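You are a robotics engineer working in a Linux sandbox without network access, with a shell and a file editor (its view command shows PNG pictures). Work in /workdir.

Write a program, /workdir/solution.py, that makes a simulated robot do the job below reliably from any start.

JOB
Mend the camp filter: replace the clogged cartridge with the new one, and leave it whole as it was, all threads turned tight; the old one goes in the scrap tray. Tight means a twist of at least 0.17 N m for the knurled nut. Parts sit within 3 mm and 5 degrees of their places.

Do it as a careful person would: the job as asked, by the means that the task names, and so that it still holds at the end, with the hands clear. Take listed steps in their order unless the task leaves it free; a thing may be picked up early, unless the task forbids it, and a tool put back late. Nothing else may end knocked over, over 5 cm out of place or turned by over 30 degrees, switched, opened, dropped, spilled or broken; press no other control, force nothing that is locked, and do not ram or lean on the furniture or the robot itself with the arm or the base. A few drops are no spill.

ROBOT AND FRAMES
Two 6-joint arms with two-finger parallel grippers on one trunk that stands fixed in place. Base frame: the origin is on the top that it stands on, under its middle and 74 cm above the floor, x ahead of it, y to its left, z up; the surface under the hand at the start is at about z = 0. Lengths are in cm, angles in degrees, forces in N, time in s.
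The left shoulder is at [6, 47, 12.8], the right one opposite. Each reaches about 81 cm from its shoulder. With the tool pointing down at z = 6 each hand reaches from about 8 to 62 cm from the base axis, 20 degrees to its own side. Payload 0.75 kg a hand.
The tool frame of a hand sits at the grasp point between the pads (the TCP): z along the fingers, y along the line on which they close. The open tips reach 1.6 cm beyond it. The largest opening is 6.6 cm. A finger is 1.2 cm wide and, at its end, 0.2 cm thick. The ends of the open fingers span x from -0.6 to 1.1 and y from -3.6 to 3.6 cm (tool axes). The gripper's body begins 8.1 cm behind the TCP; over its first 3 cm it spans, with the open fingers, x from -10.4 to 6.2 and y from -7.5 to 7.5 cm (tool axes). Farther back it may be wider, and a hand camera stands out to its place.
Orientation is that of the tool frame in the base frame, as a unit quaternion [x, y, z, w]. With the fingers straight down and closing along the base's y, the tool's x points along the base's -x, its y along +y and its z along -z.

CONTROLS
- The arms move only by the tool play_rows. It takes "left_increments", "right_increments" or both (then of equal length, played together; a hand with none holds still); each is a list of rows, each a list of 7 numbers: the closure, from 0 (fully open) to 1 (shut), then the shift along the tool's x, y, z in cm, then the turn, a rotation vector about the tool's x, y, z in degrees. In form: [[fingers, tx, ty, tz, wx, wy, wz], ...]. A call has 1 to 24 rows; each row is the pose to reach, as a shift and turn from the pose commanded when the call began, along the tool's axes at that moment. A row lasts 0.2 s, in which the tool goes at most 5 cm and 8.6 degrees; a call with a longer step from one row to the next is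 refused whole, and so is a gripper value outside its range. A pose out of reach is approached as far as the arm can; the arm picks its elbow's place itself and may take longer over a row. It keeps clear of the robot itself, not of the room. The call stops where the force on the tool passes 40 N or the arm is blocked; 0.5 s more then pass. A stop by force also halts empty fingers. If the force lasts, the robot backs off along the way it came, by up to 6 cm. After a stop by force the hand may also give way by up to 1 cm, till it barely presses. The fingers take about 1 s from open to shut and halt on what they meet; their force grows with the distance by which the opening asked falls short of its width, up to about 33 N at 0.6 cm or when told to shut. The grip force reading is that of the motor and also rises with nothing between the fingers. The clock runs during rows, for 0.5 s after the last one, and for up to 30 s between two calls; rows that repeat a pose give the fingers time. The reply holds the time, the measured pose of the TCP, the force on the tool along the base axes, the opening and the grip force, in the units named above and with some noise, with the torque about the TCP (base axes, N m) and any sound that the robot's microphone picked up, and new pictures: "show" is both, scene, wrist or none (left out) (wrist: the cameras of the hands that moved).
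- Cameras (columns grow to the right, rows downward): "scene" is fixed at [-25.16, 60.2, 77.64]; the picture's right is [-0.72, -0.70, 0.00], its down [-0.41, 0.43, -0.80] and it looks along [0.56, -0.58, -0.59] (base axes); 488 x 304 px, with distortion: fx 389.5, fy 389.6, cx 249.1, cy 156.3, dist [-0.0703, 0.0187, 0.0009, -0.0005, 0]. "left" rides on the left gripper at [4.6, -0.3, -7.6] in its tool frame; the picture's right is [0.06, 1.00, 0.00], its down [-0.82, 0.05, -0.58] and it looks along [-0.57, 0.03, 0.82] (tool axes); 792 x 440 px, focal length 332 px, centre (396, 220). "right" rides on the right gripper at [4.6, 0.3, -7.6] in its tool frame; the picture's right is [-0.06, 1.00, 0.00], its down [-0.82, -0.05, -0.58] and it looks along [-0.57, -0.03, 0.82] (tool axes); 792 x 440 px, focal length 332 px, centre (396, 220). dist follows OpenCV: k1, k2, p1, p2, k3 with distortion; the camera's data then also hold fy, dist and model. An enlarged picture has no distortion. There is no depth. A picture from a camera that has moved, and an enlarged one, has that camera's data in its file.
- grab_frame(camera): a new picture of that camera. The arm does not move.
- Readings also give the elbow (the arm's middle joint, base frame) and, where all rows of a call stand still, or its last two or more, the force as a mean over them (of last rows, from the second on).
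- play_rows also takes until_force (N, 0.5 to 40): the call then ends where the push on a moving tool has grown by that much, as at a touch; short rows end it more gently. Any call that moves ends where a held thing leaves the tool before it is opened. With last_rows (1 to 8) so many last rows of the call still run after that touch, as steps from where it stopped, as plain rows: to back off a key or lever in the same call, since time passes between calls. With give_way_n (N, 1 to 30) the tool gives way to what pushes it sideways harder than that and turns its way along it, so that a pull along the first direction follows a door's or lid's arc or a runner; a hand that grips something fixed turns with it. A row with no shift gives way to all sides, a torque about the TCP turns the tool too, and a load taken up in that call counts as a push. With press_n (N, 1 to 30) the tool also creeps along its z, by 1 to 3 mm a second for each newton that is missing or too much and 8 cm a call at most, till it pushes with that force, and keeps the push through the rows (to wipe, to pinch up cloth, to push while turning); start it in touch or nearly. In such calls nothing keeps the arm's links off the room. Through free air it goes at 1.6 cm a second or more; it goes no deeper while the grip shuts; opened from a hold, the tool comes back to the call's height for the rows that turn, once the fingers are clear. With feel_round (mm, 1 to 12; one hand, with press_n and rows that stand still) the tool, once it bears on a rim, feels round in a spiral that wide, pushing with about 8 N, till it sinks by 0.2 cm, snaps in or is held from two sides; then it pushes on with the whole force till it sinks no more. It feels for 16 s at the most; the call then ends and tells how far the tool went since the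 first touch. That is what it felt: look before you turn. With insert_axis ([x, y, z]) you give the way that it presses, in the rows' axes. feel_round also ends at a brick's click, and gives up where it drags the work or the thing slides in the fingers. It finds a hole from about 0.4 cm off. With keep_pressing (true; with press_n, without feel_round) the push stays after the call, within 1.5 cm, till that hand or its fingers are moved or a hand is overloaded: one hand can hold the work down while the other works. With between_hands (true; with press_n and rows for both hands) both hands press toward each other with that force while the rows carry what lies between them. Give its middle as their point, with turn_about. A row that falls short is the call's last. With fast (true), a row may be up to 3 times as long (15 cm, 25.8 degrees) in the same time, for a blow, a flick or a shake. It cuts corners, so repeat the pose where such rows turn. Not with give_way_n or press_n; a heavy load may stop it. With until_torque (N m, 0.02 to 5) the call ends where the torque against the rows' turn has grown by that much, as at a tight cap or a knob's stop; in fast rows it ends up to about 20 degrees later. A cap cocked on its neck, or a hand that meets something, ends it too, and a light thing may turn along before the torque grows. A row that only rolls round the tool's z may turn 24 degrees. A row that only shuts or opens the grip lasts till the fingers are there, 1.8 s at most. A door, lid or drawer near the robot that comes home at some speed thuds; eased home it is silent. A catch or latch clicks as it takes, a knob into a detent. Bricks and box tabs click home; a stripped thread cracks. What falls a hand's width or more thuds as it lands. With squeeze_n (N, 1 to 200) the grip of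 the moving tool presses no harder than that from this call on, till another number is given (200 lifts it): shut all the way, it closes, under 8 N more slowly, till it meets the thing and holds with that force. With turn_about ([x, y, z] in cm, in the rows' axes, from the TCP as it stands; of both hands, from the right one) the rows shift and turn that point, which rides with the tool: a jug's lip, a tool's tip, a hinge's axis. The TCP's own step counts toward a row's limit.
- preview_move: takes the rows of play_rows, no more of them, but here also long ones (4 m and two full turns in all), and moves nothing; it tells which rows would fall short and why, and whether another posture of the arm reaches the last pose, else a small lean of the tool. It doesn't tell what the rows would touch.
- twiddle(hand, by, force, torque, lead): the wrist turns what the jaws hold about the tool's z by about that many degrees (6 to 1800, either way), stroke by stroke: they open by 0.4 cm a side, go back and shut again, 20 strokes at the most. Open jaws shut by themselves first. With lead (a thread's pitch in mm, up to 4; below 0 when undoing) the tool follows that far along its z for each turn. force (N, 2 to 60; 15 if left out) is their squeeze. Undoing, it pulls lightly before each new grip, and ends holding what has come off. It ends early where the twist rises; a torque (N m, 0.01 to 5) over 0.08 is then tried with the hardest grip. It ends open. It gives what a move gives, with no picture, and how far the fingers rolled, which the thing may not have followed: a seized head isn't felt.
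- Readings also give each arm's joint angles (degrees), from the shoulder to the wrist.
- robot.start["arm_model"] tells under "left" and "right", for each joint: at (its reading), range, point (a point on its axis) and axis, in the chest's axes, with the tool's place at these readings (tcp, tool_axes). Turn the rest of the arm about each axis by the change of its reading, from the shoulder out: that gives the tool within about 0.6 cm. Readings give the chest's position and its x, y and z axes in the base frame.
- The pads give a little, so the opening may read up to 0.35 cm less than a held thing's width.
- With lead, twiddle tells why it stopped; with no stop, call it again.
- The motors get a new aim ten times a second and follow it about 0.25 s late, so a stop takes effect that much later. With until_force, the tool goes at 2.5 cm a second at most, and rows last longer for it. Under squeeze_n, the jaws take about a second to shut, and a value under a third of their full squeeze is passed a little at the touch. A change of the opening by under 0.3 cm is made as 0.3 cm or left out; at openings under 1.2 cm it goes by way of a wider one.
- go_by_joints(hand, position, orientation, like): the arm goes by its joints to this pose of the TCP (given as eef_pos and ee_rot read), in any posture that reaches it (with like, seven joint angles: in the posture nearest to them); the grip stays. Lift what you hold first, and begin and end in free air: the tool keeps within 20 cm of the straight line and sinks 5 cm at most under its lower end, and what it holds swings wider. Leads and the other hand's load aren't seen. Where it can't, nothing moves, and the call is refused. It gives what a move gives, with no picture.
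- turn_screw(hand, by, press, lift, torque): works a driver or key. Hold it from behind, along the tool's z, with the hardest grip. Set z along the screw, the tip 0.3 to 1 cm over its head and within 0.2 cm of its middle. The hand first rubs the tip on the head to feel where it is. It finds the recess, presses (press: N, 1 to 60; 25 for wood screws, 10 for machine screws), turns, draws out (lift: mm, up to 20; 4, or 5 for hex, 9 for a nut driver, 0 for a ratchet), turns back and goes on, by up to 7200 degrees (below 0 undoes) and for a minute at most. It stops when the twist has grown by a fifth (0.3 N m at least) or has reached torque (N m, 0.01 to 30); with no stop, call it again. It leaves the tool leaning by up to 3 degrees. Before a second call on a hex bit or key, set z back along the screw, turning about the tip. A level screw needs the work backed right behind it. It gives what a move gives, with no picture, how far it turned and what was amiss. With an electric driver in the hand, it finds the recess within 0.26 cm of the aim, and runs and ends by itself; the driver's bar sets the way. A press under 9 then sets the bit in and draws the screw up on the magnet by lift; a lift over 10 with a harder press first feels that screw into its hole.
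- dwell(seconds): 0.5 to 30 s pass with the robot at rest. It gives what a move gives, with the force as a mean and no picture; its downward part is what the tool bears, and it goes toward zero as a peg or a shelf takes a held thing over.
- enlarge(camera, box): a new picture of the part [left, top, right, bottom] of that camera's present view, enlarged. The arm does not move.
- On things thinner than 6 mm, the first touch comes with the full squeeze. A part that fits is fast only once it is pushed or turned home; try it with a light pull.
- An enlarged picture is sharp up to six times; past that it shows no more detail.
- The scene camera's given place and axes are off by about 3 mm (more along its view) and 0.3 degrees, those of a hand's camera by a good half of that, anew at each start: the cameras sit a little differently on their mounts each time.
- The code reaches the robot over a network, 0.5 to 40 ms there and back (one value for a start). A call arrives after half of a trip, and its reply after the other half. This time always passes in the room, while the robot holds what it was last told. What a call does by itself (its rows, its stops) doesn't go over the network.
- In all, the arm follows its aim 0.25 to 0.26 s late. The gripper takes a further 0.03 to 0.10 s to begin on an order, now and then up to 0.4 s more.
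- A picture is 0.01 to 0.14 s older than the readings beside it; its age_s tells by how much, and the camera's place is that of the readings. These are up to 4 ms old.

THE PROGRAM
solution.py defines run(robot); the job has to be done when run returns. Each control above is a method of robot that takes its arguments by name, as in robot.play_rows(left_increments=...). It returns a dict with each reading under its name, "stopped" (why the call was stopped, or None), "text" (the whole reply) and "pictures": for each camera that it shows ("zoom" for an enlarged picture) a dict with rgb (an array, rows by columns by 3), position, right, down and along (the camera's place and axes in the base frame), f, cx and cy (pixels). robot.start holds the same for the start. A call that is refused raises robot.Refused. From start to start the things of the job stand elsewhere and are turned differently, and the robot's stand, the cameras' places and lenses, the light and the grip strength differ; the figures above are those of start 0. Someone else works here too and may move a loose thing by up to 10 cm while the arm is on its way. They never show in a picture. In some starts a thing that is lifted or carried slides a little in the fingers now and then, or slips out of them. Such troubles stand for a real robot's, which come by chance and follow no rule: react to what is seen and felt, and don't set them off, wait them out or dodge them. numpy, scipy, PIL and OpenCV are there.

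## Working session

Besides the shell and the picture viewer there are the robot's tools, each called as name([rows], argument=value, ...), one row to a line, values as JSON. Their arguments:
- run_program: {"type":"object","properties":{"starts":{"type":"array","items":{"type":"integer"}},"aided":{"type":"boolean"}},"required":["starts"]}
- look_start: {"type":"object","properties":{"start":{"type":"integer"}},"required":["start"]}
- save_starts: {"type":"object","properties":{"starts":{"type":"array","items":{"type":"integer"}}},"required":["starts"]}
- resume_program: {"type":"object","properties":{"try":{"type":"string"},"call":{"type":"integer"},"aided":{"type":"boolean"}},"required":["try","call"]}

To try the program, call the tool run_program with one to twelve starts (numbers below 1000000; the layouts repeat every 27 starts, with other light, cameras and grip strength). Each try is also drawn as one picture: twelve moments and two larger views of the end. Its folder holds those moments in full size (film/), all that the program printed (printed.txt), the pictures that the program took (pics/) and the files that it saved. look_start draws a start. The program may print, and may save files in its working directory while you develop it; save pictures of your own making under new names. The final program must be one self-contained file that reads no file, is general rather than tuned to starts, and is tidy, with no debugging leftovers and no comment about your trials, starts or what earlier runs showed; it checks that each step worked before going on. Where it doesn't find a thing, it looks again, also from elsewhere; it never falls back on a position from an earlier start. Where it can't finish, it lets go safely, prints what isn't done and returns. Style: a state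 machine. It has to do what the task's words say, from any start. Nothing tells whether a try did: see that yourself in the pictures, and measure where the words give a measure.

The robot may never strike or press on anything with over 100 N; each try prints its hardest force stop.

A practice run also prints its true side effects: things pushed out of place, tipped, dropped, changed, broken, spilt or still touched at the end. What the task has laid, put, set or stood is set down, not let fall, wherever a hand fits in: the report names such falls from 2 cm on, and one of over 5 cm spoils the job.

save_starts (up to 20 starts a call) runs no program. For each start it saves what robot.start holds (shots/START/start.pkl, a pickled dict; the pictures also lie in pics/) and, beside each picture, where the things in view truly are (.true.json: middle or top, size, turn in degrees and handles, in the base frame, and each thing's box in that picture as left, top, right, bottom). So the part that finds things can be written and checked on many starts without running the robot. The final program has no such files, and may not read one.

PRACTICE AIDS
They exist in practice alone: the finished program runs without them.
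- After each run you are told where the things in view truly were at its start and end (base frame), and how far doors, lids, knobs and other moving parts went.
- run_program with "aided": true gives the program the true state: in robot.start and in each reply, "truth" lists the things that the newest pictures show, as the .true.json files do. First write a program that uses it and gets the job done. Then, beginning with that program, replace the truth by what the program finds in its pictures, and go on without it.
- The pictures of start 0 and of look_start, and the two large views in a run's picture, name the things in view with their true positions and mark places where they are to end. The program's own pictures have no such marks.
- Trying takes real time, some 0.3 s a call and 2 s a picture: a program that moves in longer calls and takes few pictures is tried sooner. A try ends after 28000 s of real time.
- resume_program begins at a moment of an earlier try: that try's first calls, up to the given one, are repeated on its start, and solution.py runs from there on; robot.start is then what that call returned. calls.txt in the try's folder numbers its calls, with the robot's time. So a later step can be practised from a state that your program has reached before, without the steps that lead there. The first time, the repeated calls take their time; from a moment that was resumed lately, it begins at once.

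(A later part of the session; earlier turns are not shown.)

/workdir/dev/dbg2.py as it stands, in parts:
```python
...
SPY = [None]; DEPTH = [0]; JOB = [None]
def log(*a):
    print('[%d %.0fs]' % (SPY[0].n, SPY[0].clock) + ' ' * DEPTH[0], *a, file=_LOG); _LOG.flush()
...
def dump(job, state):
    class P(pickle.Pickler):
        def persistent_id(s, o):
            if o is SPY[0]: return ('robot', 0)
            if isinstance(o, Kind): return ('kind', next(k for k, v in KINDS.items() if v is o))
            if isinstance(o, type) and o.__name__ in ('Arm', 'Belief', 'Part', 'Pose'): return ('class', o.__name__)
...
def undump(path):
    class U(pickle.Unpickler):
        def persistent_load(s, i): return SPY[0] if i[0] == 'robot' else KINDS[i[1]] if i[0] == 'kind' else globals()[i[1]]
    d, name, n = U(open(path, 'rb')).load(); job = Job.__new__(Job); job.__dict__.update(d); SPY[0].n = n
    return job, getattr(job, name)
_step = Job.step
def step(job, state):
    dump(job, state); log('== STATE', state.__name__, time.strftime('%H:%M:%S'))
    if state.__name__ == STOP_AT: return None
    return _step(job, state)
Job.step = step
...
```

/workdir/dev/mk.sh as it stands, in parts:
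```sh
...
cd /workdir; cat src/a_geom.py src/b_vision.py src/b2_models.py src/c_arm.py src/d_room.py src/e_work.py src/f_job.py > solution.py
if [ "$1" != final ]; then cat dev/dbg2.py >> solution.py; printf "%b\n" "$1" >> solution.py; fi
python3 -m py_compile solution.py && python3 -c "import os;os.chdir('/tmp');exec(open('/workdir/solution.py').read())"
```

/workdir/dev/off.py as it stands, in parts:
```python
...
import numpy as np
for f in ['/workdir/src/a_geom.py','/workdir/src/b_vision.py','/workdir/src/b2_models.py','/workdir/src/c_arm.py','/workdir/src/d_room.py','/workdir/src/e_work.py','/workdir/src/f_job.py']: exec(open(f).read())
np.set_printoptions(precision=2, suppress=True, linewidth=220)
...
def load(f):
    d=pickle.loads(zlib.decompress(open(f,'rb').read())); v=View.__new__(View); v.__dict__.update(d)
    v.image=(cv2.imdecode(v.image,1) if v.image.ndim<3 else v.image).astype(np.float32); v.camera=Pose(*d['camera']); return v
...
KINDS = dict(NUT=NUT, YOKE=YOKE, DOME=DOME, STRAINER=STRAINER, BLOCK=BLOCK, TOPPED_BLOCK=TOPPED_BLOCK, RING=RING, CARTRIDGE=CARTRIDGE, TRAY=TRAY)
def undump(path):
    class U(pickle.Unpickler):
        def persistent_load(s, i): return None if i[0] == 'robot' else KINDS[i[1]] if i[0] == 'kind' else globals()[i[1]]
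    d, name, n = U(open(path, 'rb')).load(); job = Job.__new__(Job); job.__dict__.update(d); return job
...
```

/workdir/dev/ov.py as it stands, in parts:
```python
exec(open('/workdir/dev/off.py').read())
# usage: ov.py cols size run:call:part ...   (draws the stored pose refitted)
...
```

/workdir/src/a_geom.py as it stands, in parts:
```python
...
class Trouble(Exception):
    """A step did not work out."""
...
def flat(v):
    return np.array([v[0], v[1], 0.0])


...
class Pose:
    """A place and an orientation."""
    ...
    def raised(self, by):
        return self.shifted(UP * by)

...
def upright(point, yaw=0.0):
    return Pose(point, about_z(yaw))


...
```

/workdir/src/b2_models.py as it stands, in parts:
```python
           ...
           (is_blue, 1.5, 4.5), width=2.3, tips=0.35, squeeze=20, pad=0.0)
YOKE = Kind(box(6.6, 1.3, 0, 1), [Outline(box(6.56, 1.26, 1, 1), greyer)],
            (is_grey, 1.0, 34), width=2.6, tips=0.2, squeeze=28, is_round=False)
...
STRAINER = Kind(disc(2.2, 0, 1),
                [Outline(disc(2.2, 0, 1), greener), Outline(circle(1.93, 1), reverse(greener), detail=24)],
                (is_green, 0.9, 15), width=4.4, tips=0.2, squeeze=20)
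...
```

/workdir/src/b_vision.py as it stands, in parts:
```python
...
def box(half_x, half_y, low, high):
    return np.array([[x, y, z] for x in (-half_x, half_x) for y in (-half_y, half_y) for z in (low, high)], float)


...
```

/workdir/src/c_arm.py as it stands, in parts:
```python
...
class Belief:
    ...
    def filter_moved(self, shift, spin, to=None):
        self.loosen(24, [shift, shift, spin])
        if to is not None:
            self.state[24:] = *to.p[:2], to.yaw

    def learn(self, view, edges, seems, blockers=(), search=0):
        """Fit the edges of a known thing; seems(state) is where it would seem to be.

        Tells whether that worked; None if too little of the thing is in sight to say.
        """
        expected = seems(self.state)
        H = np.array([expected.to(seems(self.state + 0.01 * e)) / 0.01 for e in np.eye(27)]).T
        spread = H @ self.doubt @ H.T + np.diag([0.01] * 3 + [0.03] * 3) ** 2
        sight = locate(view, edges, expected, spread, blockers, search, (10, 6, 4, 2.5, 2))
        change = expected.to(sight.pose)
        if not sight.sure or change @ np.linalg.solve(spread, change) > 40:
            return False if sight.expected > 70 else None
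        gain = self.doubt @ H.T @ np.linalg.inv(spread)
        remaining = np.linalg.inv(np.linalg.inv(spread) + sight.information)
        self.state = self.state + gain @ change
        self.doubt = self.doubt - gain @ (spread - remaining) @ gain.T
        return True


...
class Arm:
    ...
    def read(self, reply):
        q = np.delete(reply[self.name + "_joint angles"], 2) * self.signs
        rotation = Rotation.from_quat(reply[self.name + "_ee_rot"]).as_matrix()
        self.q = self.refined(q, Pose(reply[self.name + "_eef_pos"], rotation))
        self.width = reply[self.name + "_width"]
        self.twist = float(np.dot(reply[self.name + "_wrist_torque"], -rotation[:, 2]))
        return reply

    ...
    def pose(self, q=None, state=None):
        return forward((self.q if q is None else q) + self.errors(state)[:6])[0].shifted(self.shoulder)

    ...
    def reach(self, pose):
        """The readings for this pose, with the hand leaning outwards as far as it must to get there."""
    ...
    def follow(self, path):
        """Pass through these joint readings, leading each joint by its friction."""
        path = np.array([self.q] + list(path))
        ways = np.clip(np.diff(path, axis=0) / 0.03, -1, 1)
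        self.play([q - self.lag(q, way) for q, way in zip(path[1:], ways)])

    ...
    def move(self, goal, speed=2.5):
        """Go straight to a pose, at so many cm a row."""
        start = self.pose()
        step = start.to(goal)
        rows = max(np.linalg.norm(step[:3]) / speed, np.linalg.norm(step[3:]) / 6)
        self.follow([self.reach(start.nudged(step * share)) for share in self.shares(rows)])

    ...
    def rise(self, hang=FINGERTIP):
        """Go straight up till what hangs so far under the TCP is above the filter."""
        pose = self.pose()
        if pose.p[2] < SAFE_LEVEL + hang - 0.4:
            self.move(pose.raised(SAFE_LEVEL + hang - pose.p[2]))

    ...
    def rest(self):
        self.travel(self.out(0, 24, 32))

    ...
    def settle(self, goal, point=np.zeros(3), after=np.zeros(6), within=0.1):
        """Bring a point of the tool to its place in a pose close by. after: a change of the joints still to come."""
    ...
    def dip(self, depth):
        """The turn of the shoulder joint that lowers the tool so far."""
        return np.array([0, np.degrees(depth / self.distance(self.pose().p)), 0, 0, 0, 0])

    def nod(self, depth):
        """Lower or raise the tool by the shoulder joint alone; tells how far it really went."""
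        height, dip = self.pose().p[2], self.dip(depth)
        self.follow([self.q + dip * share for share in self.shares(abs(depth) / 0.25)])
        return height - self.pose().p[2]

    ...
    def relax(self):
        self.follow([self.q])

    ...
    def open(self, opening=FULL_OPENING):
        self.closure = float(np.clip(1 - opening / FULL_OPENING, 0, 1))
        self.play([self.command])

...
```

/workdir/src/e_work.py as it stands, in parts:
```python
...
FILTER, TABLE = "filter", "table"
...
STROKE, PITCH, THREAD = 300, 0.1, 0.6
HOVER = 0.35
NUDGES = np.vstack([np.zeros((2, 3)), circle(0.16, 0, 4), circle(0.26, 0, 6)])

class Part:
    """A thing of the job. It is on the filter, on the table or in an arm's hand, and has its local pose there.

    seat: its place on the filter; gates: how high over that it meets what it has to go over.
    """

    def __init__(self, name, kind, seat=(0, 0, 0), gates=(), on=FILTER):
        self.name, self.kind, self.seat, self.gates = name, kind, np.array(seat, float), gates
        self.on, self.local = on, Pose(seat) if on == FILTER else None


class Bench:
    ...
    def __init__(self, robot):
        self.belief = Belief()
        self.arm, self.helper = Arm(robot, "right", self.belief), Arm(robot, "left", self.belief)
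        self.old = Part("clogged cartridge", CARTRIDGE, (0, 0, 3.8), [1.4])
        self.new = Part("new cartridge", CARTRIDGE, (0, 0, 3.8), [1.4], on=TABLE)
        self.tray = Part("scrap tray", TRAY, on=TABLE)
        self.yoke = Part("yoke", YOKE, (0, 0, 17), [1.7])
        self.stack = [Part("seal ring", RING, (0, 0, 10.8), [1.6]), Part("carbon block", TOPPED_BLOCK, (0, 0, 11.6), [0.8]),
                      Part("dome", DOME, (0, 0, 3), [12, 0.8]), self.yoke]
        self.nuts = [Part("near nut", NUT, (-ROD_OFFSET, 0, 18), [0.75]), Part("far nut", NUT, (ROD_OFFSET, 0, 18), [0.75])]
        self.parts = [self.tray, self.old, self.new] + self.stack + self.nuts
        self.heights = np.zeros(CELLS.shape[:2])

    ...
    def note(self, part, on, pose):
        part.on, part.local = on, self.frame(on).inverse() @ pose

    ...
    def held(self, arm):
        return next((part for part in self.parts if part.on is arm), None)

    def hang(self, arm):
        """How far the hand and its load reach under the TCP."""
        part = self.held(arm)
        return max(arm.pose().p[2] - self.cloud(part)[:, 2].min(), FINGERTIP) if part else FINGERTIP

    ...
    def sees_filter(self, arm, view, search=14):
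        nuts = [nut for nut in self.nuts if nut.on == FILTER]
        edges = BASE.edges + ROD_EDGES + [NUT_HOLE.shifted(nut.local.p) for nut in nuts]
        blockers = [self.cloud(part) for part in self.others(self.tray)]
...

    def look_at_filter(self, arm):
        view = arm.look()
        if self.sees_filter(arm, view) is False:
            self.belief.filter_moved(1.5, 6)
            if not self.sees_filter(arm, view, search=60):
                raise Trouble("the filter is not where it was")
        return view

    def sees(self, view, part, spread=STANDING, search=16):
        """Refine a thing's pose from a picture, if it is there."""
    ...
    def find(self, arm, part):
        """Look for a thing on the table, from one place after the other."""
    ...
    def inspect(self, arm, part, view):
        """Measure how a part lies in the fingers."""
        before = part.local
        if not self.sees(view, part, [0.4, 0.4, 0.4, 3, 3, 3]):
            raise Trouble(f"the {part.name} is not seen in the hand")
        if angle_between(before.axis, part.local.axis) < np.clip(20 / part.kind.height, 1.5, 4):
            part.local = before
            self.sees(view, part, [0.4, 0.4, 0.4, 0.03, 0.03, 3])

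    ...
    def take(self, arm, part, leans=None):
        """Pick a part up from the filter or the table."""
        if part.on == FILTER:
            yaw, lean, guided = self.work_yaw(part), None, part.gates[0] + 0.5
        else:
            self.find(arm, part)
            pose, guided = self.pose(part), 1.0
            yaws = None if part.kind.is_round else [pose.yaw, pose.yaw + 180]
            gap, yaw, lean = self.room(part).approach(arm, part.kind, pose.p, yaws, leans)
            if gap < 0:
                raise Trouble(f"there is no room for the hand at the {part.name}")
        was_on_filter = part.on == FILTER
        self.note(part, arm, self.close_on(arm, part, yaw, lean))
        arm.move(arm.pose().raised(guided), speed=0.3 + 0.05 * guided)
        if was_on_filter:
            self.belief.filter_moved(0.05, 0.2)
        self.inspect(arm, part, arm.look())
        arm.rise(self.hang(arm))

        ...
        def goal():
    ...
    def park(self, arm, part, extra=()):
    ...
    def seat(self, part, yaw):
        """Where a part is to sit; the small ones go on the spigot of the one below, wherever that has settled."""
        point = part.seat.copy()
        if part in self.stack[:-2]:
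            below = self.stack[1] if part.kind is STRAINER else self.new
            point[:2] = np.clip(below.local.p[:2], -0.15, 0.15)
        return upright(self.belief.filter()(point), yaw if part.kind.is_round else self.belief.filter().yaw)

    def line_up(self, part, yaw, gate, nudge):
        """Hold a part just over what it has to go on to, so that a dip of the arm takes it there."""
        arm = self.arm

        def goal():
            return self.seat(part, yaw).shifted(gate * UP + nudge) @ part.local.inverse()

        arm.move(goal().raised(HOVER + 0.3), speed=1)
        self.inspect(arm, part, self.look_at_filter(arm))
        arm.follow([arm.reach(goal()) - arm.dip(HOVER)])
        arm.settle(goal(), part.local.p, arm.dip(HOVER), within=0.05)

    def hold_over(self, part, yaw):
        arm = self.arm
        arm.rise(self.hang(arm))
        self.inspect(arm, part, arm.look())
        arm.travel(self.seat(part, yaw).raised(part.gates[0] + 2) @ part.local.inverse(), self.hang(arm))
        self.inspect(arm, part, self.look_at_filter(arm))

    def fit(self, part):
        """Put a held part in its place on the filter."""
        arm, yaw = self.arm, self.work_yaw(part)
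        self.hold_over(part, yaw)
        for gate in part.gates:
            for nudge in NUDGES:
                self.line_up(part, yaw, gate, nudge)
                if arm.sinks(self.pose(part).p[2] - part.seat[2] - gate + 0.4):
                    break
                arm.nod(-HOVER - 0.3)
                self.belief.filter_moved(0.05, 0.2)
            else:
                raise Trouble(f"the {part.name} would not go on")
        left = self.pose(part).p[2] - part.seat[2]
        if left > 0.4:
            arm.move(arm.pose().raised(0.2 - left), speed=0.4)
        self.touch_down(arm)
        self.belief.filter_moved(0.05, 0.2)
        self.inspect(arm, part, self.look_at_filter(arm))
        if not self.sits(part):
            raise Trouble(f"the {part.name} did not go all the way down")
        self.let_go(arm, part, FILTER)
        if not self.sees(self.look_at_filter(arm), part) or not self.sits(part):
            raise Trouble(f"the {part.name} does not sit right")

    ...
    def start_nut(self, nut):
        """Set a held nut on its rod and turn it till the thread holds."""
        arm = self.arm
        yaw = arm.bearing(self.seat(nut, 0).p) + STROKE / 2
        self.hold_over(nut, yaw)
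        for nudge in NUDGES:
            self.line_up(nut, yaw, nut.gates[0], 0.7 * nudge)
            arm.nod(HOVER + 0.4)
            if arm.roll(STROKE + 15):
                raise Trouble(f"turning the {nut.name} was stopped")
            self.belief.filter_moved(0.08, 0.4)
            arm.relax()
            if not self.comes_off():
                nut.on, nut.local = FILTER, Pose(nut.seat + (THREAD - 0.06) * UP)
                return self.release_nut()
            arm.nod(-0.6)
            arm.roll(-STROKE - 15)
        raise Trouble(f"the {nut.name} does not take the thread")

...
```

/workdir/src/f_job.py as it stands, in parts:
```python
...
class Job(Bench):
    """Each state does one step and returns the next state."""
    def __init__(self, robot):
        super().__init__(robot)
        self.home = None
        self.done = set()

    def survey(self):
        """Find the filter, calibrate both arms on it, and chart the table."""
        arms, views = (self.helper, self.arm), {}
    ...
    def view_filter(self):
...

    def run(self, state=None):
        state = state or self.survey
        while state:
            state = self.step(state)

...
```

```bash
cd /workdir; cp -r src src_bak1; python3 - <<'E'
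import re
def sub(f,a,b,n=1):
    s=open(f).read(); assert s.count(a)>=1,(f,a); open(f,'w').write(s.replace(a,b) if n==0 else s.replace(a,b,n))
sub('src/b2_models.py','box(6.56, 1.26, 1, 1)','box(6.6, 1.29, 1, 1)')
f='src/e_work.py'
sub(f,'''    seat: its place on the filter; gates: how high over that it meets what it has to go over.
    """

    def __init__(self, name, kind, seat=(0, 0, 0), gates=(), on=FILTER):
        self.name, self.kind, self.seat, self.gates = name, kind, np.array(seat, float), gates
        self.on, self.local = on, Pose(seat) if on == FILTER else None
''','''    seat: its place on the filter; gates: how high over that it meets what it has to go over;
    hover: how far over a gate it is still free.
    """

    def __init__(self, name, kind, seat=(0, 0, 0), gates=(), hover=0.35, on=FILTER):
        self.name, self.kind, self.seat, self.gates, self.hover = name, kind, np.array(seat, float), gates, hover
        self.on, self.local = on, Pose(seat) if on == FILTER else None
''')
sub(f,'HOVER = 0.35\n','')
sub(f,'Part("yoke", YOKE, (0, 0, 17), [1.7])','Part("yoke", YOKE, (0, 0, 17), [1.0], hover=1.05)')
sub(f,'part.gates[0] + 0.5','part.gates[0] + part.hover + 0.2')
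sub(f,'''        arm.move(goal().raised(HOVER + 0.3), speed=1)
        self.inspect(arm, part, self.look_at_filter(arm))
        arm.follow([arm.reach(goal()) - arm.dip(HOVER)])
        arm.settle(goal(), part.local.p, arm.dip(HOVER), within=0.05)''','''        arm.move(goal().raised(part.hover + 0.3), speed=1)
        self.inspect(arm, part, self.look_at_filter(arm))
        arm.follow([arm.reach(goal()) - arm.dip(part.hover)])
        arm.settle(goal(), part.local.p, arm.dip(part.hover), within=0.07)''')
sub(f,'raised(part.gates[0] + 2)','raised(part.gates[0] + part.hover + 1.6)')
sub(f,'arm.nod(-HOVER - 0.3)','arm.nod(-part.hover - 0.3)')
sub(f,'arm.nod(HOVER + 0.4)','arm.nod(nut.hover + 0.4)')
sub(f,'''        if part in self.stack[:-2]:
            below = self.stack[1] if part.kind is STRAINER else self.new
''','''        if part in self.stack[:-2]:
            below = self.stack[1] if part.kind is STRAINER else self.new
''')
sub(f,'''        if not self.sees(view, part, [0.4, 0.4, 0.4, 3, 3, 3]):
            raise Trouble''','''        if not (self.sees(view, part, [0.4, 0.4, 0.4, 3, 3, 3]) or self.sees(view, part, [1, 0.4, 1, 4, 12, 4], 45)):
            raise Trouble''')
sub(f,'''            self.belief.filter_moved(1.5, 6)
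            if not self.sees_filter(arm, view, search=60):
                raise Trouble("the filter is not where it was")''','''            self.belief.filter_moved(1.5, 6)
            if not self.sees_filter(arm, view, search=60):
                raise Trouble("the filter is not where it was")''')
sub('src/c_arm.py','if not sight.sure or change @','if not sight.sure or sight.share < 0.55 or change @')
f='src/f_job.py'
sub(f,'''        self.home = None
        self.done = set()
''','''        self.home = None
        self.done = set()
        self.setbacks = (Trouble, robot.Refused)
        self.interrupted, self.strays = None, []
''')
s=open(f).read()
i=s.index('    def run(self, state=None):')
s=s[:i]+'''    def free_hand(self, arm):
        """After a setback: keep what is still held, let go of all else, and go up."""
        part = self.held(arm)
        arm.relax()
        if part and abs(arm.width - part.kind.width) > 0.7:
            self.note(part, TABLE, upright(flat(self.pose(part).p)))
            self.strays.append(part)
        if not self.held(arm):
            arm.open(max(arm.width + 1.2, 3.5))
        arm.move(arm.pose().raised(1), speed=0.4)
        arm.rise(self.hang(arm))

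    def recover(self):
        """Get both hands free, see how things stand, and go back to the step that failed."""
        for arm in (self.helper, self.arm):
            self.free_hand(arm)
        if self.interrupted == self.survey:
            return self.survey
        self.helper.rest() if not self.held(self.helper) else None
        self.belief.filter_moved(0.3, 1.5)
        self.view_filter()
        while self.strays:
            self.find(self.arm, self.strays[-1])
            self.strays.pop()
        return self.interrupted

    def give_up(self):
        for arm in (self.helper, self.arm):
            try:
                self.free_hand(arm)
                if self.held(arm):
                    self.park(arm, self.held(arm))
                arm.rest()
            except self.setbacks:
                pass
        print("Not done")

    def run(self, state=None):
        state, setbacks = state or self.survey, 0
        while state:
            try:
                state = self.step(state)
            except self.setbacks as trouble:
                print(f"Setback: {trouble}")
                setbacks += 1
                if state != self.recover:
                    self.interrupted = state
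                state = self.recover if setbacks < 5 else self.give_up

    def step(self, state):
        return state()


def run(robot):
    Job(robot).run()
'''
open(f,'w').write(s)
f='dev/dbg2.py'
sub(f,'''    return _step(job, state)''','''    try: return _step(job, state)
    except Exception as e:
        log('!! TROUBLE', e, ' < '.join(f.name for f in traceback.extract_tb(e.__traceback__)[::-1] if f.name not in ('g', 'step'))); raise''')
sub(f,'''            if isinstance(o, Kind)''','''            if o is job.setbacks: return ('setbacks', 0)
            if callable(o) and getattr(o, '__self__', None) is job: return ('state', o.__name__)
            if isinstance(o, Kind)''')
sub(f,'''        def persistent_load(s, i): return SPY[0] if i[0] == 'robot' else KINDS[i[1]] if i[0] == 'kind' else globals()[i[1]]
    d, name, n = U(open(path, 'rb')).load(); job = Job.__new__(Job); job.__dict__.update(d); SPY[0].n = n''','''        def persistent_load(s, i): return SPY[0] if i[0] == 'robot' else KINDS[i[1]] if i[0] == 'kind' else (Trouble, SPY[0].Refused) if i[0] == 'setbacks' else getattr(job, i[1]) if i[0] == 'state' else globals()[i[1]]
    job = Job.__new__(Job); d, name, n = U(open(path, 'rb')).load(); job.__dict__.update(d); SPY[0].n = n''')
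sub('dev/off.py',"None if i[0] == 'robot'","None if i[0] in ('robot','setbacks','state')")
E
dev/mk.sh ""; df -h /workdir | tail -1; du -sh runs
```

```text
/dev/vda        252G  2.1G   80G   3% /
560M	runs
```

run_program(starts=[0,1,2,3,5,9,16,20], aided=true)

```text
start 0: the program ran to its end; ended at 1889 s after 1393 calls; force stops 1, the hardest at 40 N; side effects: none; picture: runs/027_start0/film.png
truly, at the start (base frame, cm): new cartridge middle [27.3, -34.5, 4.3], turned -44.0 degrees; carbon block middle [22.0, -10.0, 13.2], turned -90.0 degrees; strainer disc middle [22.0, -10.0, 14.5], turned -90.0 degrees; filter dome middle [22.0, -10.0, 10.0], turned -90.0 degrees; yoke bar middle [22.0, -10.0, 17.5], turned -90.0 degrees; knurled nut middle [22.0, -4.8, 18.8], turned -90.0 degrees; knurled nut middle [22.0, -15.2, 18.8], turned -90.0 degrees; clogged cartridge middle [22.0, -10.0, 8.1], turned -90.0 degrees; scrap top [23.0, 17.0, 0.4], turned -90.0 degrees; filter base middle [22.0, -10.0, 9.4], turned -90.0 degrees; scrap tray middle [23.0, 17.0, 1.3], turned -90.0 degrees
truly, at the end (base frame, cm): new cartridge middle [22.8, -10.3, 8.1], turned -19.0 degrees; carbon block middle [22.9, -10.3, 13.2], turned 164.0 degrees; strainer disc middle [22.9, -10.3, 14.5], turned 164.0 degrees; filter dome middle [22.9, -10.4, 10.0], turned -90.0 degrees; yoke bar middle [22.8, -10.4, 17.7], turned -90.0 degrees; knurled nut middle [39.8, -16.9, 1.1], turned -51.0 degrees; knurled nut middle [22.8, -15.6, 18.5], turned -61.0 degrees; clogged cartridge middle [23.4, 17.0, 4.7], turned -46.0 degrees; scrap top [23.0, 17.0, 0.4], turned -90.0 degrees; filter base middle [22.8, -10.4, 9.4], turned -90.0 degrees; filter leaflet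 middle [53.5, 10.7, 13.3], turned -88.0 degrees; scrap tray middle [23.0, 17.0, 1.3], turned -90.0 degrees
Setback: the yoke would not go on
Setback: turning the far nut was stopped
Setback: the far nut is not seen in the hand
Setback: the far nut does not take the thread
Setback: the far nut does not take the thread
Not done
calls 1393 clock 1889.0

start 1: the program ran to its end; ended at 1259 s after 978 calls; force stops 0; side effects: none; picture: runs/027_start1/film.png
truly, at the start (base frame, cm): new cartridge middle [30.4, -37.2, 4.3], turned 25.0 degrees; carbon block middle [22.0, -10.0, 13.2], turned -90.0 degrees; strainer disc middle [22.0, -10.0, 14.5], turned -90.0 degrees; filter dome middle [22.0, -10.0, 10.0], turned -90.0 degrees; yoke bar middle [22.0, -10.0, 17.5], turned -90.0 degrees; knurled nut middle [22.0, -4.8, 18.8], turned -90.0 degrees; knurled nut middle [22.0, -15.2, 18.8], turned -90.0 degrees; clogged cartridge middle [22.0, -10.0, 8.1], turned -90.0 degrees; scrap top [23.0, 17.0, 0.4], turned -90.0 degrees; filter base middle [22.0, -10.0, 9.4], turned -90.0 degrees; filter leaflet middle [46.9, 18.0, 13.3], turned -72.0 degrees; scrap tray middle [23.0, 17.0, 1.3], turned -90.0 degrees
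truly, at the end (base frame, cm): new cartridge middle [18.8, -9.6, 8.1], turned 67.0 degrees; carbon block middle [18.8, -9.6, 13.2], turned -82.0 degrees; strainer disc middle [18.8, -9.6, 14.5], turned -86.0 degrees; filter dome middle [18.9, -9.5, 10.0], turned -83.0 degrees; yoke bar middle [18.8, -9.7, 17.6], turned -83.0 degrees; knurled nut middle [18.2, -4.5, 19.4], turned -93.0 degrees; knurled nut middle [19.5, -14.8, 18.5], turned -56.0 degrees; clogged cartridge middle [23.4, 17.3, 4.7], turned -49.0 degrees; scrap top [23.0, 17.0, 0.4], turned -90.0 degrees; filter leaflet middle [46.9, 18.0, 13.3], turned -72.0 degrees; scrap tray middle [23.0, 17.0, 1.3], turned -90.0 degrees
Setback: turning the far nut was stopped: stopped in row 7 (right hand): the held thing left the tool; the commanded pose is now the measured one
Setback: the filter is not where it was
Setback: the filter is not where it was
Setback: turning the far nut was stopped: stopped in row 6 (right hand): the held thing left the tool; the commanded pose is now the measured one
Setback: the right arm was stopped: stopped in row 1 (right hand): the held thing left the tool; the commanded pose is now the measured one
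Not done
calls 978 clock 1259.2

start 2: the program ran to its end; ended at 1709 s after 1270 calls; force stops 0; side effects: wf base was pushed out of place; picture: runs/027_start2/film.png
truly, at the start (base frame, cm): new cartridge middle [32.2, -15.5, 4.3], turned -122.0 degrees; seal ring middle [32.0, 5.0, 11.2], turned -90.0 degrees; carbon block middle [32.0, 5.0, 13.2], turned -90.0 degrees; strainer disc middle [32.0, 5.0, 14.5], turned -90.0 degrees; filter dome middle [32.0, 5.0, 10.0], turned -90.0 degrees; yoke bar middle [32.0, 5.0, 17.5], turned -90.0 degrees; knurled nut middle [32.0, 10.2, 18.8], turned -90.0 degrees; knurled nut middle [32.0, -0.2, 18.8], turned -90.0 degrees; clogged cartridge middle [32.0, 5.0, 8.1], turned -90.0 degrees; scrap top [33.0, 32.0, 0.4], turned -90.0 degrees; scrap tray middle [33.0, 32.0, 1.3], turned -90.0 degrees; filter base middle [32.0, 5.0, 9.4], turned -90.0 degrees; filter leaflet middle [57.4, 27.6, 13.3], turned -84.0 degrees
truly, at the end (base frame, cm): new cartridge middle [30.1, -10.8, 8.1], turned -80.0 degrees; carbon block middle [30.0, -10.8, 13.2], turned -77.0 degrees; strainer disc middle [30.0, -10.8, 14.5], turned -76.0 degrees; filter dome middle [30.1, -10.9, 10.0], turned -77.0 degrees; yoke bar middle [30.1, -10.9, 17.7], turned -76.0 degrees; knurled nut middle [15.9, -12.2, 0.9], turned 4.0 degrees; knurled nut middle [31.4, -15.9, 18.5], turned -45.0 degrees; clogged cartridge middle [33.3, 31.9, 4.7], turned -46.0 degrees; scrap top [33.0, 32.0, 0.4], turned -90.0 degrees; scrap tray middle [33.0, 32.0, 1.3], turned -90.0 degrees; filter leaflet middle [57.4, 27.6, 13.3], turned -84.0 degrees
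Setback: the far nut does not take the thread
Setback: the far nut does not take the thread
Setback: the filter is not where it was
Setback: the filter is not where it was
Setback: the filter is not where it was
Not done
calls 1270 clock 1709.3

start 3: the program ran to its end; ended at 592 s after 465 calls; force stops 0; side effects: none; picture: runs/027_start3/film.png
truly, at the start (base frame, cm): new cartridge middle [31.0, -32.4, 4.3], turned -147.0 degrees; carbon block middle [27.0, -5.0, 13.2], turned -90.0 degrees; strainer disc middle [27.0, -5.0, 14.5], turned -90.0 degrees; filter dome middle [27.0, -5.0, 10.0], turned -90.0 degrees; yoke bar middle [27.0, -5.0, 17.5], turned -90.0 degrees; knurled nut middle [27.0, 0.2, 18.8], turned -90.0 degrees; knurled nut middle [27.0, -10.2, 18.8], turned -90.0 degrees; clogged cartridge middle [27.0, -5.0, 8.1], turned -90.0 degrees; scrap top [28.0, 22.0, 0.4], turned -90.0 degrees; filter base middle [27.0, -5.0, 9.4], turned -90.0 degrees; scrap tray middle [28.0, 22.0, 1.3], turned -90.0 degrees; filter leaflet middle [52.5, 16.1, 13.3], turned -85.0 degrees
truly, at the end (base frame, cm): new cartridge middle [31.0, -32.4, 4.3], turned -146.0 degrees; seal ring middle [21.6, -26.0, 0.4], turned -26.0 degrees; carbon block middle [50.3, -48.6, 1.6], turned -147.0 degrees; strainer disc middle [50.3, -48.6, 2.9], turned -147.0 degrees; filter dome middle [35.8, -52.3, 7.0], turned -155.0 degrees; yoke bar middle [48.2, -33.3, 0.5], turned -162.0 degrees; knurled nut middle [11.5, -21.4, 0.9], turned -7.0 degrees; knurled nut middle [39.5, -24.4, 0.9], turned -55.0 degrees; clogged cartridge middle [26.8, -6.1, 8.1], turned -93.0 degrees; scrap tray middle [28.0, 22.0, 1.3], turned -90.0 degrees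; filter leaflet middle [52.5, 16.1, 13.3], turned -85.0 degrees
Setback: the right arm was stopped: stopped in row 5 (right hand): the held thing left the tool; the commanded pose is now the measured one
Setback: the clogged cartridge is nowhere to be seen
Setback: the clogged cartridge is nowhere to be seen
Setback: the clogged cartridge is nowhere to be seen
Setback: the clogged cartridge is nowhere to be seen
Not done
calls 465 clock 592.5

start 5: the program ran to its end; ended at 2490 s after 1730 calls; force stops 1, the hardest at 40 N; side effects: none; picture: runs/027_start5/film.png
truly, at the start (base frame, cm): new cartridge middle [39.6, -26.6, 4.3], turned 10.0 degrees; carbon block middle [37.0, -10.0, 13.2], turned -90.0 degrees; strainer disc middle [37.0, -10.0, 14.5], turned -90.0 degrees; filter dome middle [37.0, -10.0, 10.0], turned -90.0 degrees; yoke bar middle [37.0, -10.0, 17.5], turned -90.0 degrees; knurled nut middle [37.0, -4.8, 18.8], turned -90.0 degrees; knurled nut middle [37.0, -15.2, 18.8], turned -90.0 degrees; clogged cartridge middle [37.0, -10.0, 8.1], turned -90.0 degrees; scrap top [38.0, 17.0, 0.4], turned -90.0 degrees; filter base middle [37.0, -10.0, 9.4], turned -90.0 degrees; scrap tray middle [38.0, 17.0, 1.3], turned -90.0 degrees
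truly, at the end (base frame, cm): new cartridge middle [36.6, -11.2, 8.1], turned 94.0 degrees; carbon block middle [36.6, -11.2, 13.2], turned -94.0 degrees; strainer disc middle [36.6, -11.2, 14.5], turned -94.0 degrees; filter dome middle [36.7, -11.2, 10.0], turned -94.0 degrees; yoke bar middle [36.6, -11.2, 17.5], turned -94.0 degrees; knurled nut middle [23.6, -7.3, 1.1], turned -47.0 degrees; clogged cartridge middle [38.0, 17.0, 4.7], turned -57.0 degrees; scrap top [38.0, 17.0, 0.4], turned -90.0 degrees; filter base middle [36.6, -11.3, 9.4], turned -94.0 degrees; scrap tray middle [38.0, 17.0, 1.3], turned -90.0 degrees; filter leaflet middle [62.4, 10.5, 13.3], turned -87.0 degrees
Setback: the right arm was stopped: stopped in row 5 (right hand): the force on the tool passed its limit at 40 N (the readings are from after the stop); the commanded pose is now the measured one
Setback: the near nut does not take the thread
Setback: the near nut does not take the thread
Setback: the near nut does not take the thread
Setback: the near nut does not take the thread
Not done
calls 1730 clock 2490.0

start 9: the program ran to its end; ended at 1339 s after 1042 calls; force stops 0; side effects: none; picture: runs/027_start9/film.png
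truly, at the start (base frame, cm): new cartridge middle [13.2, -23.1, 4.3], turned -78.0 degrees; carbon block middle [22.0, -5.0, 13.2], turned -90.0 degrees; strainer disc middle [22.0, -5.0, 14.5], turned -90.0 degrees; filter dome middle [22.0, -5.0, 10.0], turned -90.0 degrees; yoke bar middle [22.0, -5.0, 17.5], turned -90.0 degrees; knurled nut middle [22.0, 0.2, 18.8], turned -90.0 degrees; knurled nut middle [22.0, -10.2, 18.8], turned -90.0 degrees; clogged cartridge middle [22.0, -5.0, 8.1], turned -90.0 degrees; scrap top [23.0, 22.0, 0.4], turned -90.0 degrees; filter leaflet middle [41.9, 27.9, 13.3], turned -93.0 degrees; filter base middle [22.0, -5.0, 9.4], turned -90.0 degrees; scrap tray middle [23.0, 22.0, 1.3], turned -90.0 degrees
truly, at the end (base frame, cm): new cartridge middle [23.4, -7.4, 8.1], turned -136.0 degrees; seal ring middle [48.2, -47.1, 0.4], turned -133.0 degrees; carbon block middle [49.0, -35.1, 1.6], turned -129.0 degrees; strainer disc middle [49.0, -35.1, 2.9], turned -129.0 degrees; filter dome middle [34.5, -45.2, 7.0], turned -141.0 degrees; yoke bar middle [43.7, -23.8, 0.5], turned -148.0 degrees; knurled nut middle [27.0, -27.7, 0.9], turned -49.0 degrees; knurled nut middle [38.5, -16.3, 0.9], turned -45.0 degrees; clogged cartridge middle [23.3, 22.0, 4.7], turned -134.0 degrees; scrap top [23.0, 22.0, 0.4], turned -90.0 degrees; filter leaflet middle [41.9, 27.9, 13.3], turned -93.0 degrees; scrap tray middle [23.0, 22.0, 1.3], turned -90.0 degrees
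Setback: the seal ring did not go all the way down
Setback: the seal ring would not go on
Setback: the seal ring would not go on
Setback: the seal ring would not go on
Setback: the filter is not where it was
Not done
calls 1042 clock 1338.5

start 16: the program ran to its end; ended at 1379 s after 1072 calls; force stops 0; side effects: none; picture: runs/027_start16/film.png
truly, at the start (base frame, cm): new cartridge middle [9.1, -29.6, 4.3], turned 118.0 degrees; carbon block middle [27.0, -15.0, 13.2], turned -90.0 degrees; strainer disc middle [27.0, -15.0, 14.5], turned -90.0 degrees; filter dome middle [27.0, -15.0, 10.0], turned -90.0 degrees; yoke bar middle [27.0, -15.0, 17.5], turned -90.0 degrees; knurled nut middle [27.0, -9.8, 18.8], turned -90.0 degrees; knurled nut middle [27.0, -20.2, 18.8], turned -90.0 degrees; clogged cartridge middle [27.0, -15.0, 8.1], turned -90.0 degrees; scrap top [28.0, 12.0, 0.4], turned -90.0 degrees; filter base middle [27.0, -15.0, 9.4], turned -90.0 degrees
truly, at the end (base frame, cm): new cartridge middle [28.5, -15.1, 8.1], turned 63.0 degrees; seal ring middle [28.4, -15.2, 11.2], turned -99.0 degrees; carbon block middle [28.4, -15.1, 13.2], turned -99.0 degrees; strainer disc middle [28.3, -15.1, 14.5], turned -99.0 degrees; filter dome middle [28.4, -15.2, 10.0], turned -100.0 degrees; yoke bar middle [28.4, -15.2, 17.7], turned -100.0 degrees; knurled nut middle [11.9, -13.7, 0.9], turned 9.0 degrees; knurled nut middle [27.6, -20.3, 18.5], turned -73.0 degrees; clogged cartridge middle [28.4, 12.0, 4.7], turned -26.0 degrees; scrap top [28.0, 12.0, 0.4], turned -90.0 degrees; filter base middle [28.5, -15.2, 9.4], turned -100.0 degrees
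Setback: the far nut does not take the thread
Setback: the far nut is not seen in the hand
Setback: the far nut is not seen in the hand
Setback: the far nut is not seen in the hand
Setback: the far nut does not take the thread
Not done
calls 1072 clock 1379.3

start 20: the program ran to its end; ended at 689 s after 499 calls; force stops 0; side effects: wf base was pushed out of place; picture: runs/027_start20/film.png
truly, at the start (base frame, cm): new cartridge middle [48.8, -18.1, 4.3], turned -131.0 degrees; seal ring middle [37.0, 5.0, 11.2], turned -90.0 degrees; carbon block middle [37.0, 5.0, 13.2], turned -90.0 degrees; strainer disc middle [37.0, 5.0, 14.5], turned -90.0 degrees; filter dome middle [37.0, 5.0, 10.0], turned -90.0 degrees; yoke bar middle [37.0, 5.0, 17.5], turned -90.0 degrees; knurled nut middle [37.0, 10.2, 18.8], turned -90.0 degrees; knurled nut middle [37.0, -0.2, 18.8], turned -90.0 degrees; clogged cartridge middle [37.0, 5.0, 8.1], turned -90.0 degrees; scrap top [38.0, 32.0, 0.4], turned -90.0 degrees; filter base middle [37.0, 5.0, 9.4], turned -90.0 degrees; scrap tray middle [38.0, 32.0, 1.3], turned -90.0 degrees; filter leaflet middle [56.7, 28.3, 13.3], turned -95.0 degrees
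truly, at the end (base frame, cm): new cartridge middle [17.1, -11.7, 4.3], turned -133.0 degrees; seal ring middle [30.8, -8.7, 11.2], turned -70.0 degrees; carbon block middle [30.8, -8.7, 13.2], turned -70.0 degrees; strainer disc middle [30.8, -8.7, 14.5], turned -69.0 degrees; filter dome middle [30.9, -8.7, 10.0], turned -70.0 degrees; yoke bar middle [36.6, -40.4, 0.5], turned -165.0 degrees; knurled nut middle [45.3, -25.7, 0.9], turned 73.0 degrees; knurled nut middle [35.1, -31.3, 0.9], turned -110.0 degrees; clogged cartridge middle [30.9, -8.7, 8.1], turned -69.0 degrees; scrap top [38.0, 32.0, 0.4], turned -90.0 degrees; scrap tray middle [38.0, 32.0, 1.3], turned -90.0 degrees; filter leaflet middle [56.7, 28.3, 13.3], turned -95.0 degrees
Setback: the dome is not under the hand
Setback: the filter is not where it was
Setback: the filter is not where it was
Setback: the filter is not where it was
Setback: the filter is not where it was
Not done
calls 499 clock 689.5
```

```bash
cd /workdir; for s in 0 1 2 3 5 9 16 20; do echo "--- $s"; grep -n "TROUBLE\|ROBOT" runs/027_start$s/log.txt | cut -c1-190 | head -12; done; grep -n "STATE" runs/027_start2/log.txt | tr '\n' ' ' | cut -c1-1500
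```

```text
--- 0
493:[638 815s] !! TROUBLE the yoke would not go on fit < put_together
760:[941 1191s]    ROBOT: play_rows stopped in row 15 (right hand): the force on the tool passed its limit at 40 N (the readings are from after the stop); the commanded pose is now the measu
762:[941 1191s] !! TROUBLE turning the far nut was stopped start_nut < start_nuts
764:[942 1192s]   ROBOT: play_rows None ['stops so far: 1, the hardest at 40 N']
765:[943 1193s]   ROBOT: play_rows None ['stops so far: 1, the hardest at 40 N']
766:[944 1194s]   ROBOT: play_rows None ['stops so far: 1, the hardest at 40 N']
767:[945 1195s]   ROBOT: play_rows None ['stops so far: 1, the hardest at 40 N']
768:[946 1196s]   ROBOT: play_rows None ['stops so far: 1, the hardest at 40 N']
769:[947 1197s]   ROBOT: play_rows None ['stops so far: 1, the hardest at 40 N']
770:[948 1198s]   ROBOT: play_rows None ['stops so far: 1, the hardest at 40 N']
771:[949 1203s]   ROBOT: play_rows None ['stops so far: 1, the hardest at 40 N']
777:[951 1203s] !! TROUBLE the far nut is not seen in the hand inspect < hold_over < start_nut < start_nuts
--- 1
689:[890 1154s]    ROBOT: play_rows stopped in row 7 (right hand): the held thing left the tool; the commanded pose is now the measured one ['stopped in row 7 (right hand): the held thing le
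691:[890 1154s] !! TROUBLE turning the far nut was stopped: stopped in row 7 (right hand): the held thing left the tool; the commanded pose is now the measured one turn_nut < tighten < start
695:[900 1165s] !! TROUBLE the filter is not where it was look_at_filter < view_filter < recover
699:[909 1172s] !! TROUBLE the filter is not where it was look_at_filter < view_filter < recover
712:[936 1202s]    ROBOT: play_rows stopped in row 6 (right hand): the held thing left the tool; the commanded pose is now the measured one ['stopped in row 6 (right hand): the held thing le
714:[936 1202s] !! TROUBLE turning the far nut was stopped: stopped in row 6 (right hand): the held thing left the tool; the commanded pose is now the measured one turn_nut < tighten < start
731:[969 1242s]    ROBOT: play_rows stopped in row 1 (right hand): the held thing left the tool; the commanded pose is now the measured one ['stopped in row 1 (right hand): the held thing le
732:[969 1242s] !! TROUBLE the right arm was stopped: stopped in row 1 (right hand): the held thing left the tool; the commanded pose is now the measured one play < shut < grip_nut < tighten
--- 2
718:[944 1199s] !! TROUBLE the far nut does not take the thread start_nut < start_nuts
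856:[1128 1493s] !! TROUBLE the far nut does not take the thread start_nut < start_nuts
936:[1232 1660s] !! TROUBLE the filter is not where it was look_at_filter < line_up < start_nut < start_nuts
940:[1240 1671s] !! TROUBLE the filter is not where it was look_at_filter < view_filter < recover
948:[1252 1684s] !! TROUBLE the filter is not where it was look_at_filter < hold_over < start_nut < start_nuts
--- 3
204:[329 446s]    ROBOT: play_rows stopped in row 5 (right hand): the held thing left the tool; the commanded pose is now the measured one ['stopped in row 5 (right hand): the held thing lef
205:[329 446s] !! TROUBLE the right arm was stopped: stopped in row 5 (right hand): the held thing left the tool; the commanded pose is now the measured one play < follow < move < rise < tak
236:[364 483s] !! TROUBLE the clogged cartridge is nowhere to be seen find < take < scrap_old
264:[395 518s] !! TROUBLE the clogged cartridge is nowhere to be seen find < take < scrap_old
292:[426 550s] !! TROUBLE the clogged cartridge is nowhere to be seen find < take < scrap_old
320:[457 582s] !! TROUBLE the clogged cartridge is nowhere to be seen find < take < scrap_old
--- 5
578:[728 920s]    ROBOT: play_rows stopped in row 5 (right hand): the force on the tool passed its limit at 40 N (the readings are from after the stop); the commanded pose is now the measure
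579:[728 920s] !! TROUBLE the right arm was stopped: stopped in row 5 (right hand): the force on the tool passed its limit at 40 N (the readings are from after the stop); the commanded pose 
581:[729 920s]   ROBOT: play_rows None ['stops so far: 1, the hardest at 40 N']
582:[730 922s]   ROBOT: play_rows None ['stops so far: 1, the hardest at 40 N']
583:[731 923s]   ROBOT: play_rows None ['stops so far: 1, the hardest at 40 N']
584:[732 924s]   ROBOT: play_rows None ['stops so far: 1, the hardest at 40 N']
585:[733 925s]   ROBOT: play_rows None ['stops so far: 1, the hardest at 40 N']
586:[734 926s]   ROBOT: play_rows None ['stops so far: 1, the hardest at 40 N']
587:[735 927s]   ROBOT: play_rows None ['stops so far: 1, the hardest at 40 N']
588:[736 932s]   ROBOT: play_rows None ['stops so far: 1, the hardest at 40 N']
593:[739 937s]    ROBOT: play_rows None ['stops so far: 1, the hardest at 40 N']
594:[740 938s]    ROBOT: play_rows None ['stops so far: 1, the hardest at 40 N']
--- 9
288:[438 579s] !! TROUBLE the seal ring did not go all the way down fit < put_together
401:[621 807s] !! TROUBLE the seal ring would not go on fit < put_together
515:[806 1040s] !! TROUBLE the seal ring would not go on fit < put_together
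629:[991 1272s] !! TROUBLE the seal ring would not go on fit < put_together
654:[1024 1314s] !! TROUBLE the filter is not where it was look_at_filter < line_up < fit < put_together
--- 16
706:[900 1139s] !! TROUBLE the far nut does not take the thread start_nut < start_nuts
713:[910 1151s] !! TROUBLE the far nut is not seen in the hand inspect < hold_over < start_nut < start_nuts
720:[919 1158s] !! TROUBLE the far nut is not seen in the hand inspect < hold_over < start_nut < start_nuts
727:[928 1165s] !! TROUBLE the far nut is not seen in the hand inspect < hold_over < start_nut < start_nuts
853:[1054 1354s] !! TROUBLE the far nut does not take the thread start_nut < start_nuts
--- 20
193:[434 626s] !! TROUBLE the dome is not under the hand close_on < take < take_apart
201:[448 639s] !! TROUBLE the filter is not where it was look_at_filter < close_on < take < take_apart
209:[462 652s] !! TROUBLE the filter is not where it was look_at_filter < close_on < take < take_apart
217:[476 665s] !! TROUBLE the filter is not where it was look_at_filter < close_on < take < take_apart
225:[490 679s] !! TROUBLE the filter is not where it was look_at_filter < close_on < take < take_apart
1:[0 0s] == STATE survey 14:30:31 14:[48 50s] == STATE make_room 14:31:27 31:[71 77s] == STATE draw_near 14:32:01 39:[90 108s] == STATE take_apart 14:33:00 87:[173 223s] == STATE take_apart 14:37:28 137:[261 347s] == STATE take_apart 14:42:02 154:[284 374s] == STATE take_apart 14:42:35 174:[308 407s] == STATE take_apart 14:43:17 191:[330 435s] == STATE take_apart 14:44:04 208:[352 463s] == STATE take_apart 14:44:38 209:[352 463s] == STATE take_out_old 14:44:38 226:[376 499s] == STATE scrap_old 14:45:18 247:[407 536s] == STATE put_together 14:46:04 280:[443 577s] == STATE put_together 14:47:02 310:[474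 609s] == STATE put_together 14:47:45 341:[505 646s] == STATE put_together 14:48:48 383:[550 700s] == STATE put_together 14:50:08 425:[591 742s] == STATE put_together 14:51:20 426:[591 742s] == STATE start_nuts 14:51:20 576:[776 948s] == STATE start_nuts 15:01:29 719:[944 1199s] == STATE recover 15:09:59 721:[952 1210s] == STATE start_nuts 15:10:14 857:[1128 1493s] == STATE recover 15:18:32 859:[1136 1504s] == STATE start_nuts 15:18:47 937:[1232 1660s] == STATE recover 15:23:12 941:[1240 1671s] == STATE recover 15:23:26 943:[1248 1678s] == STATE start_nuts 15:23:36 949:[1252 1684s] == STATE give_up 15:23:45 
```

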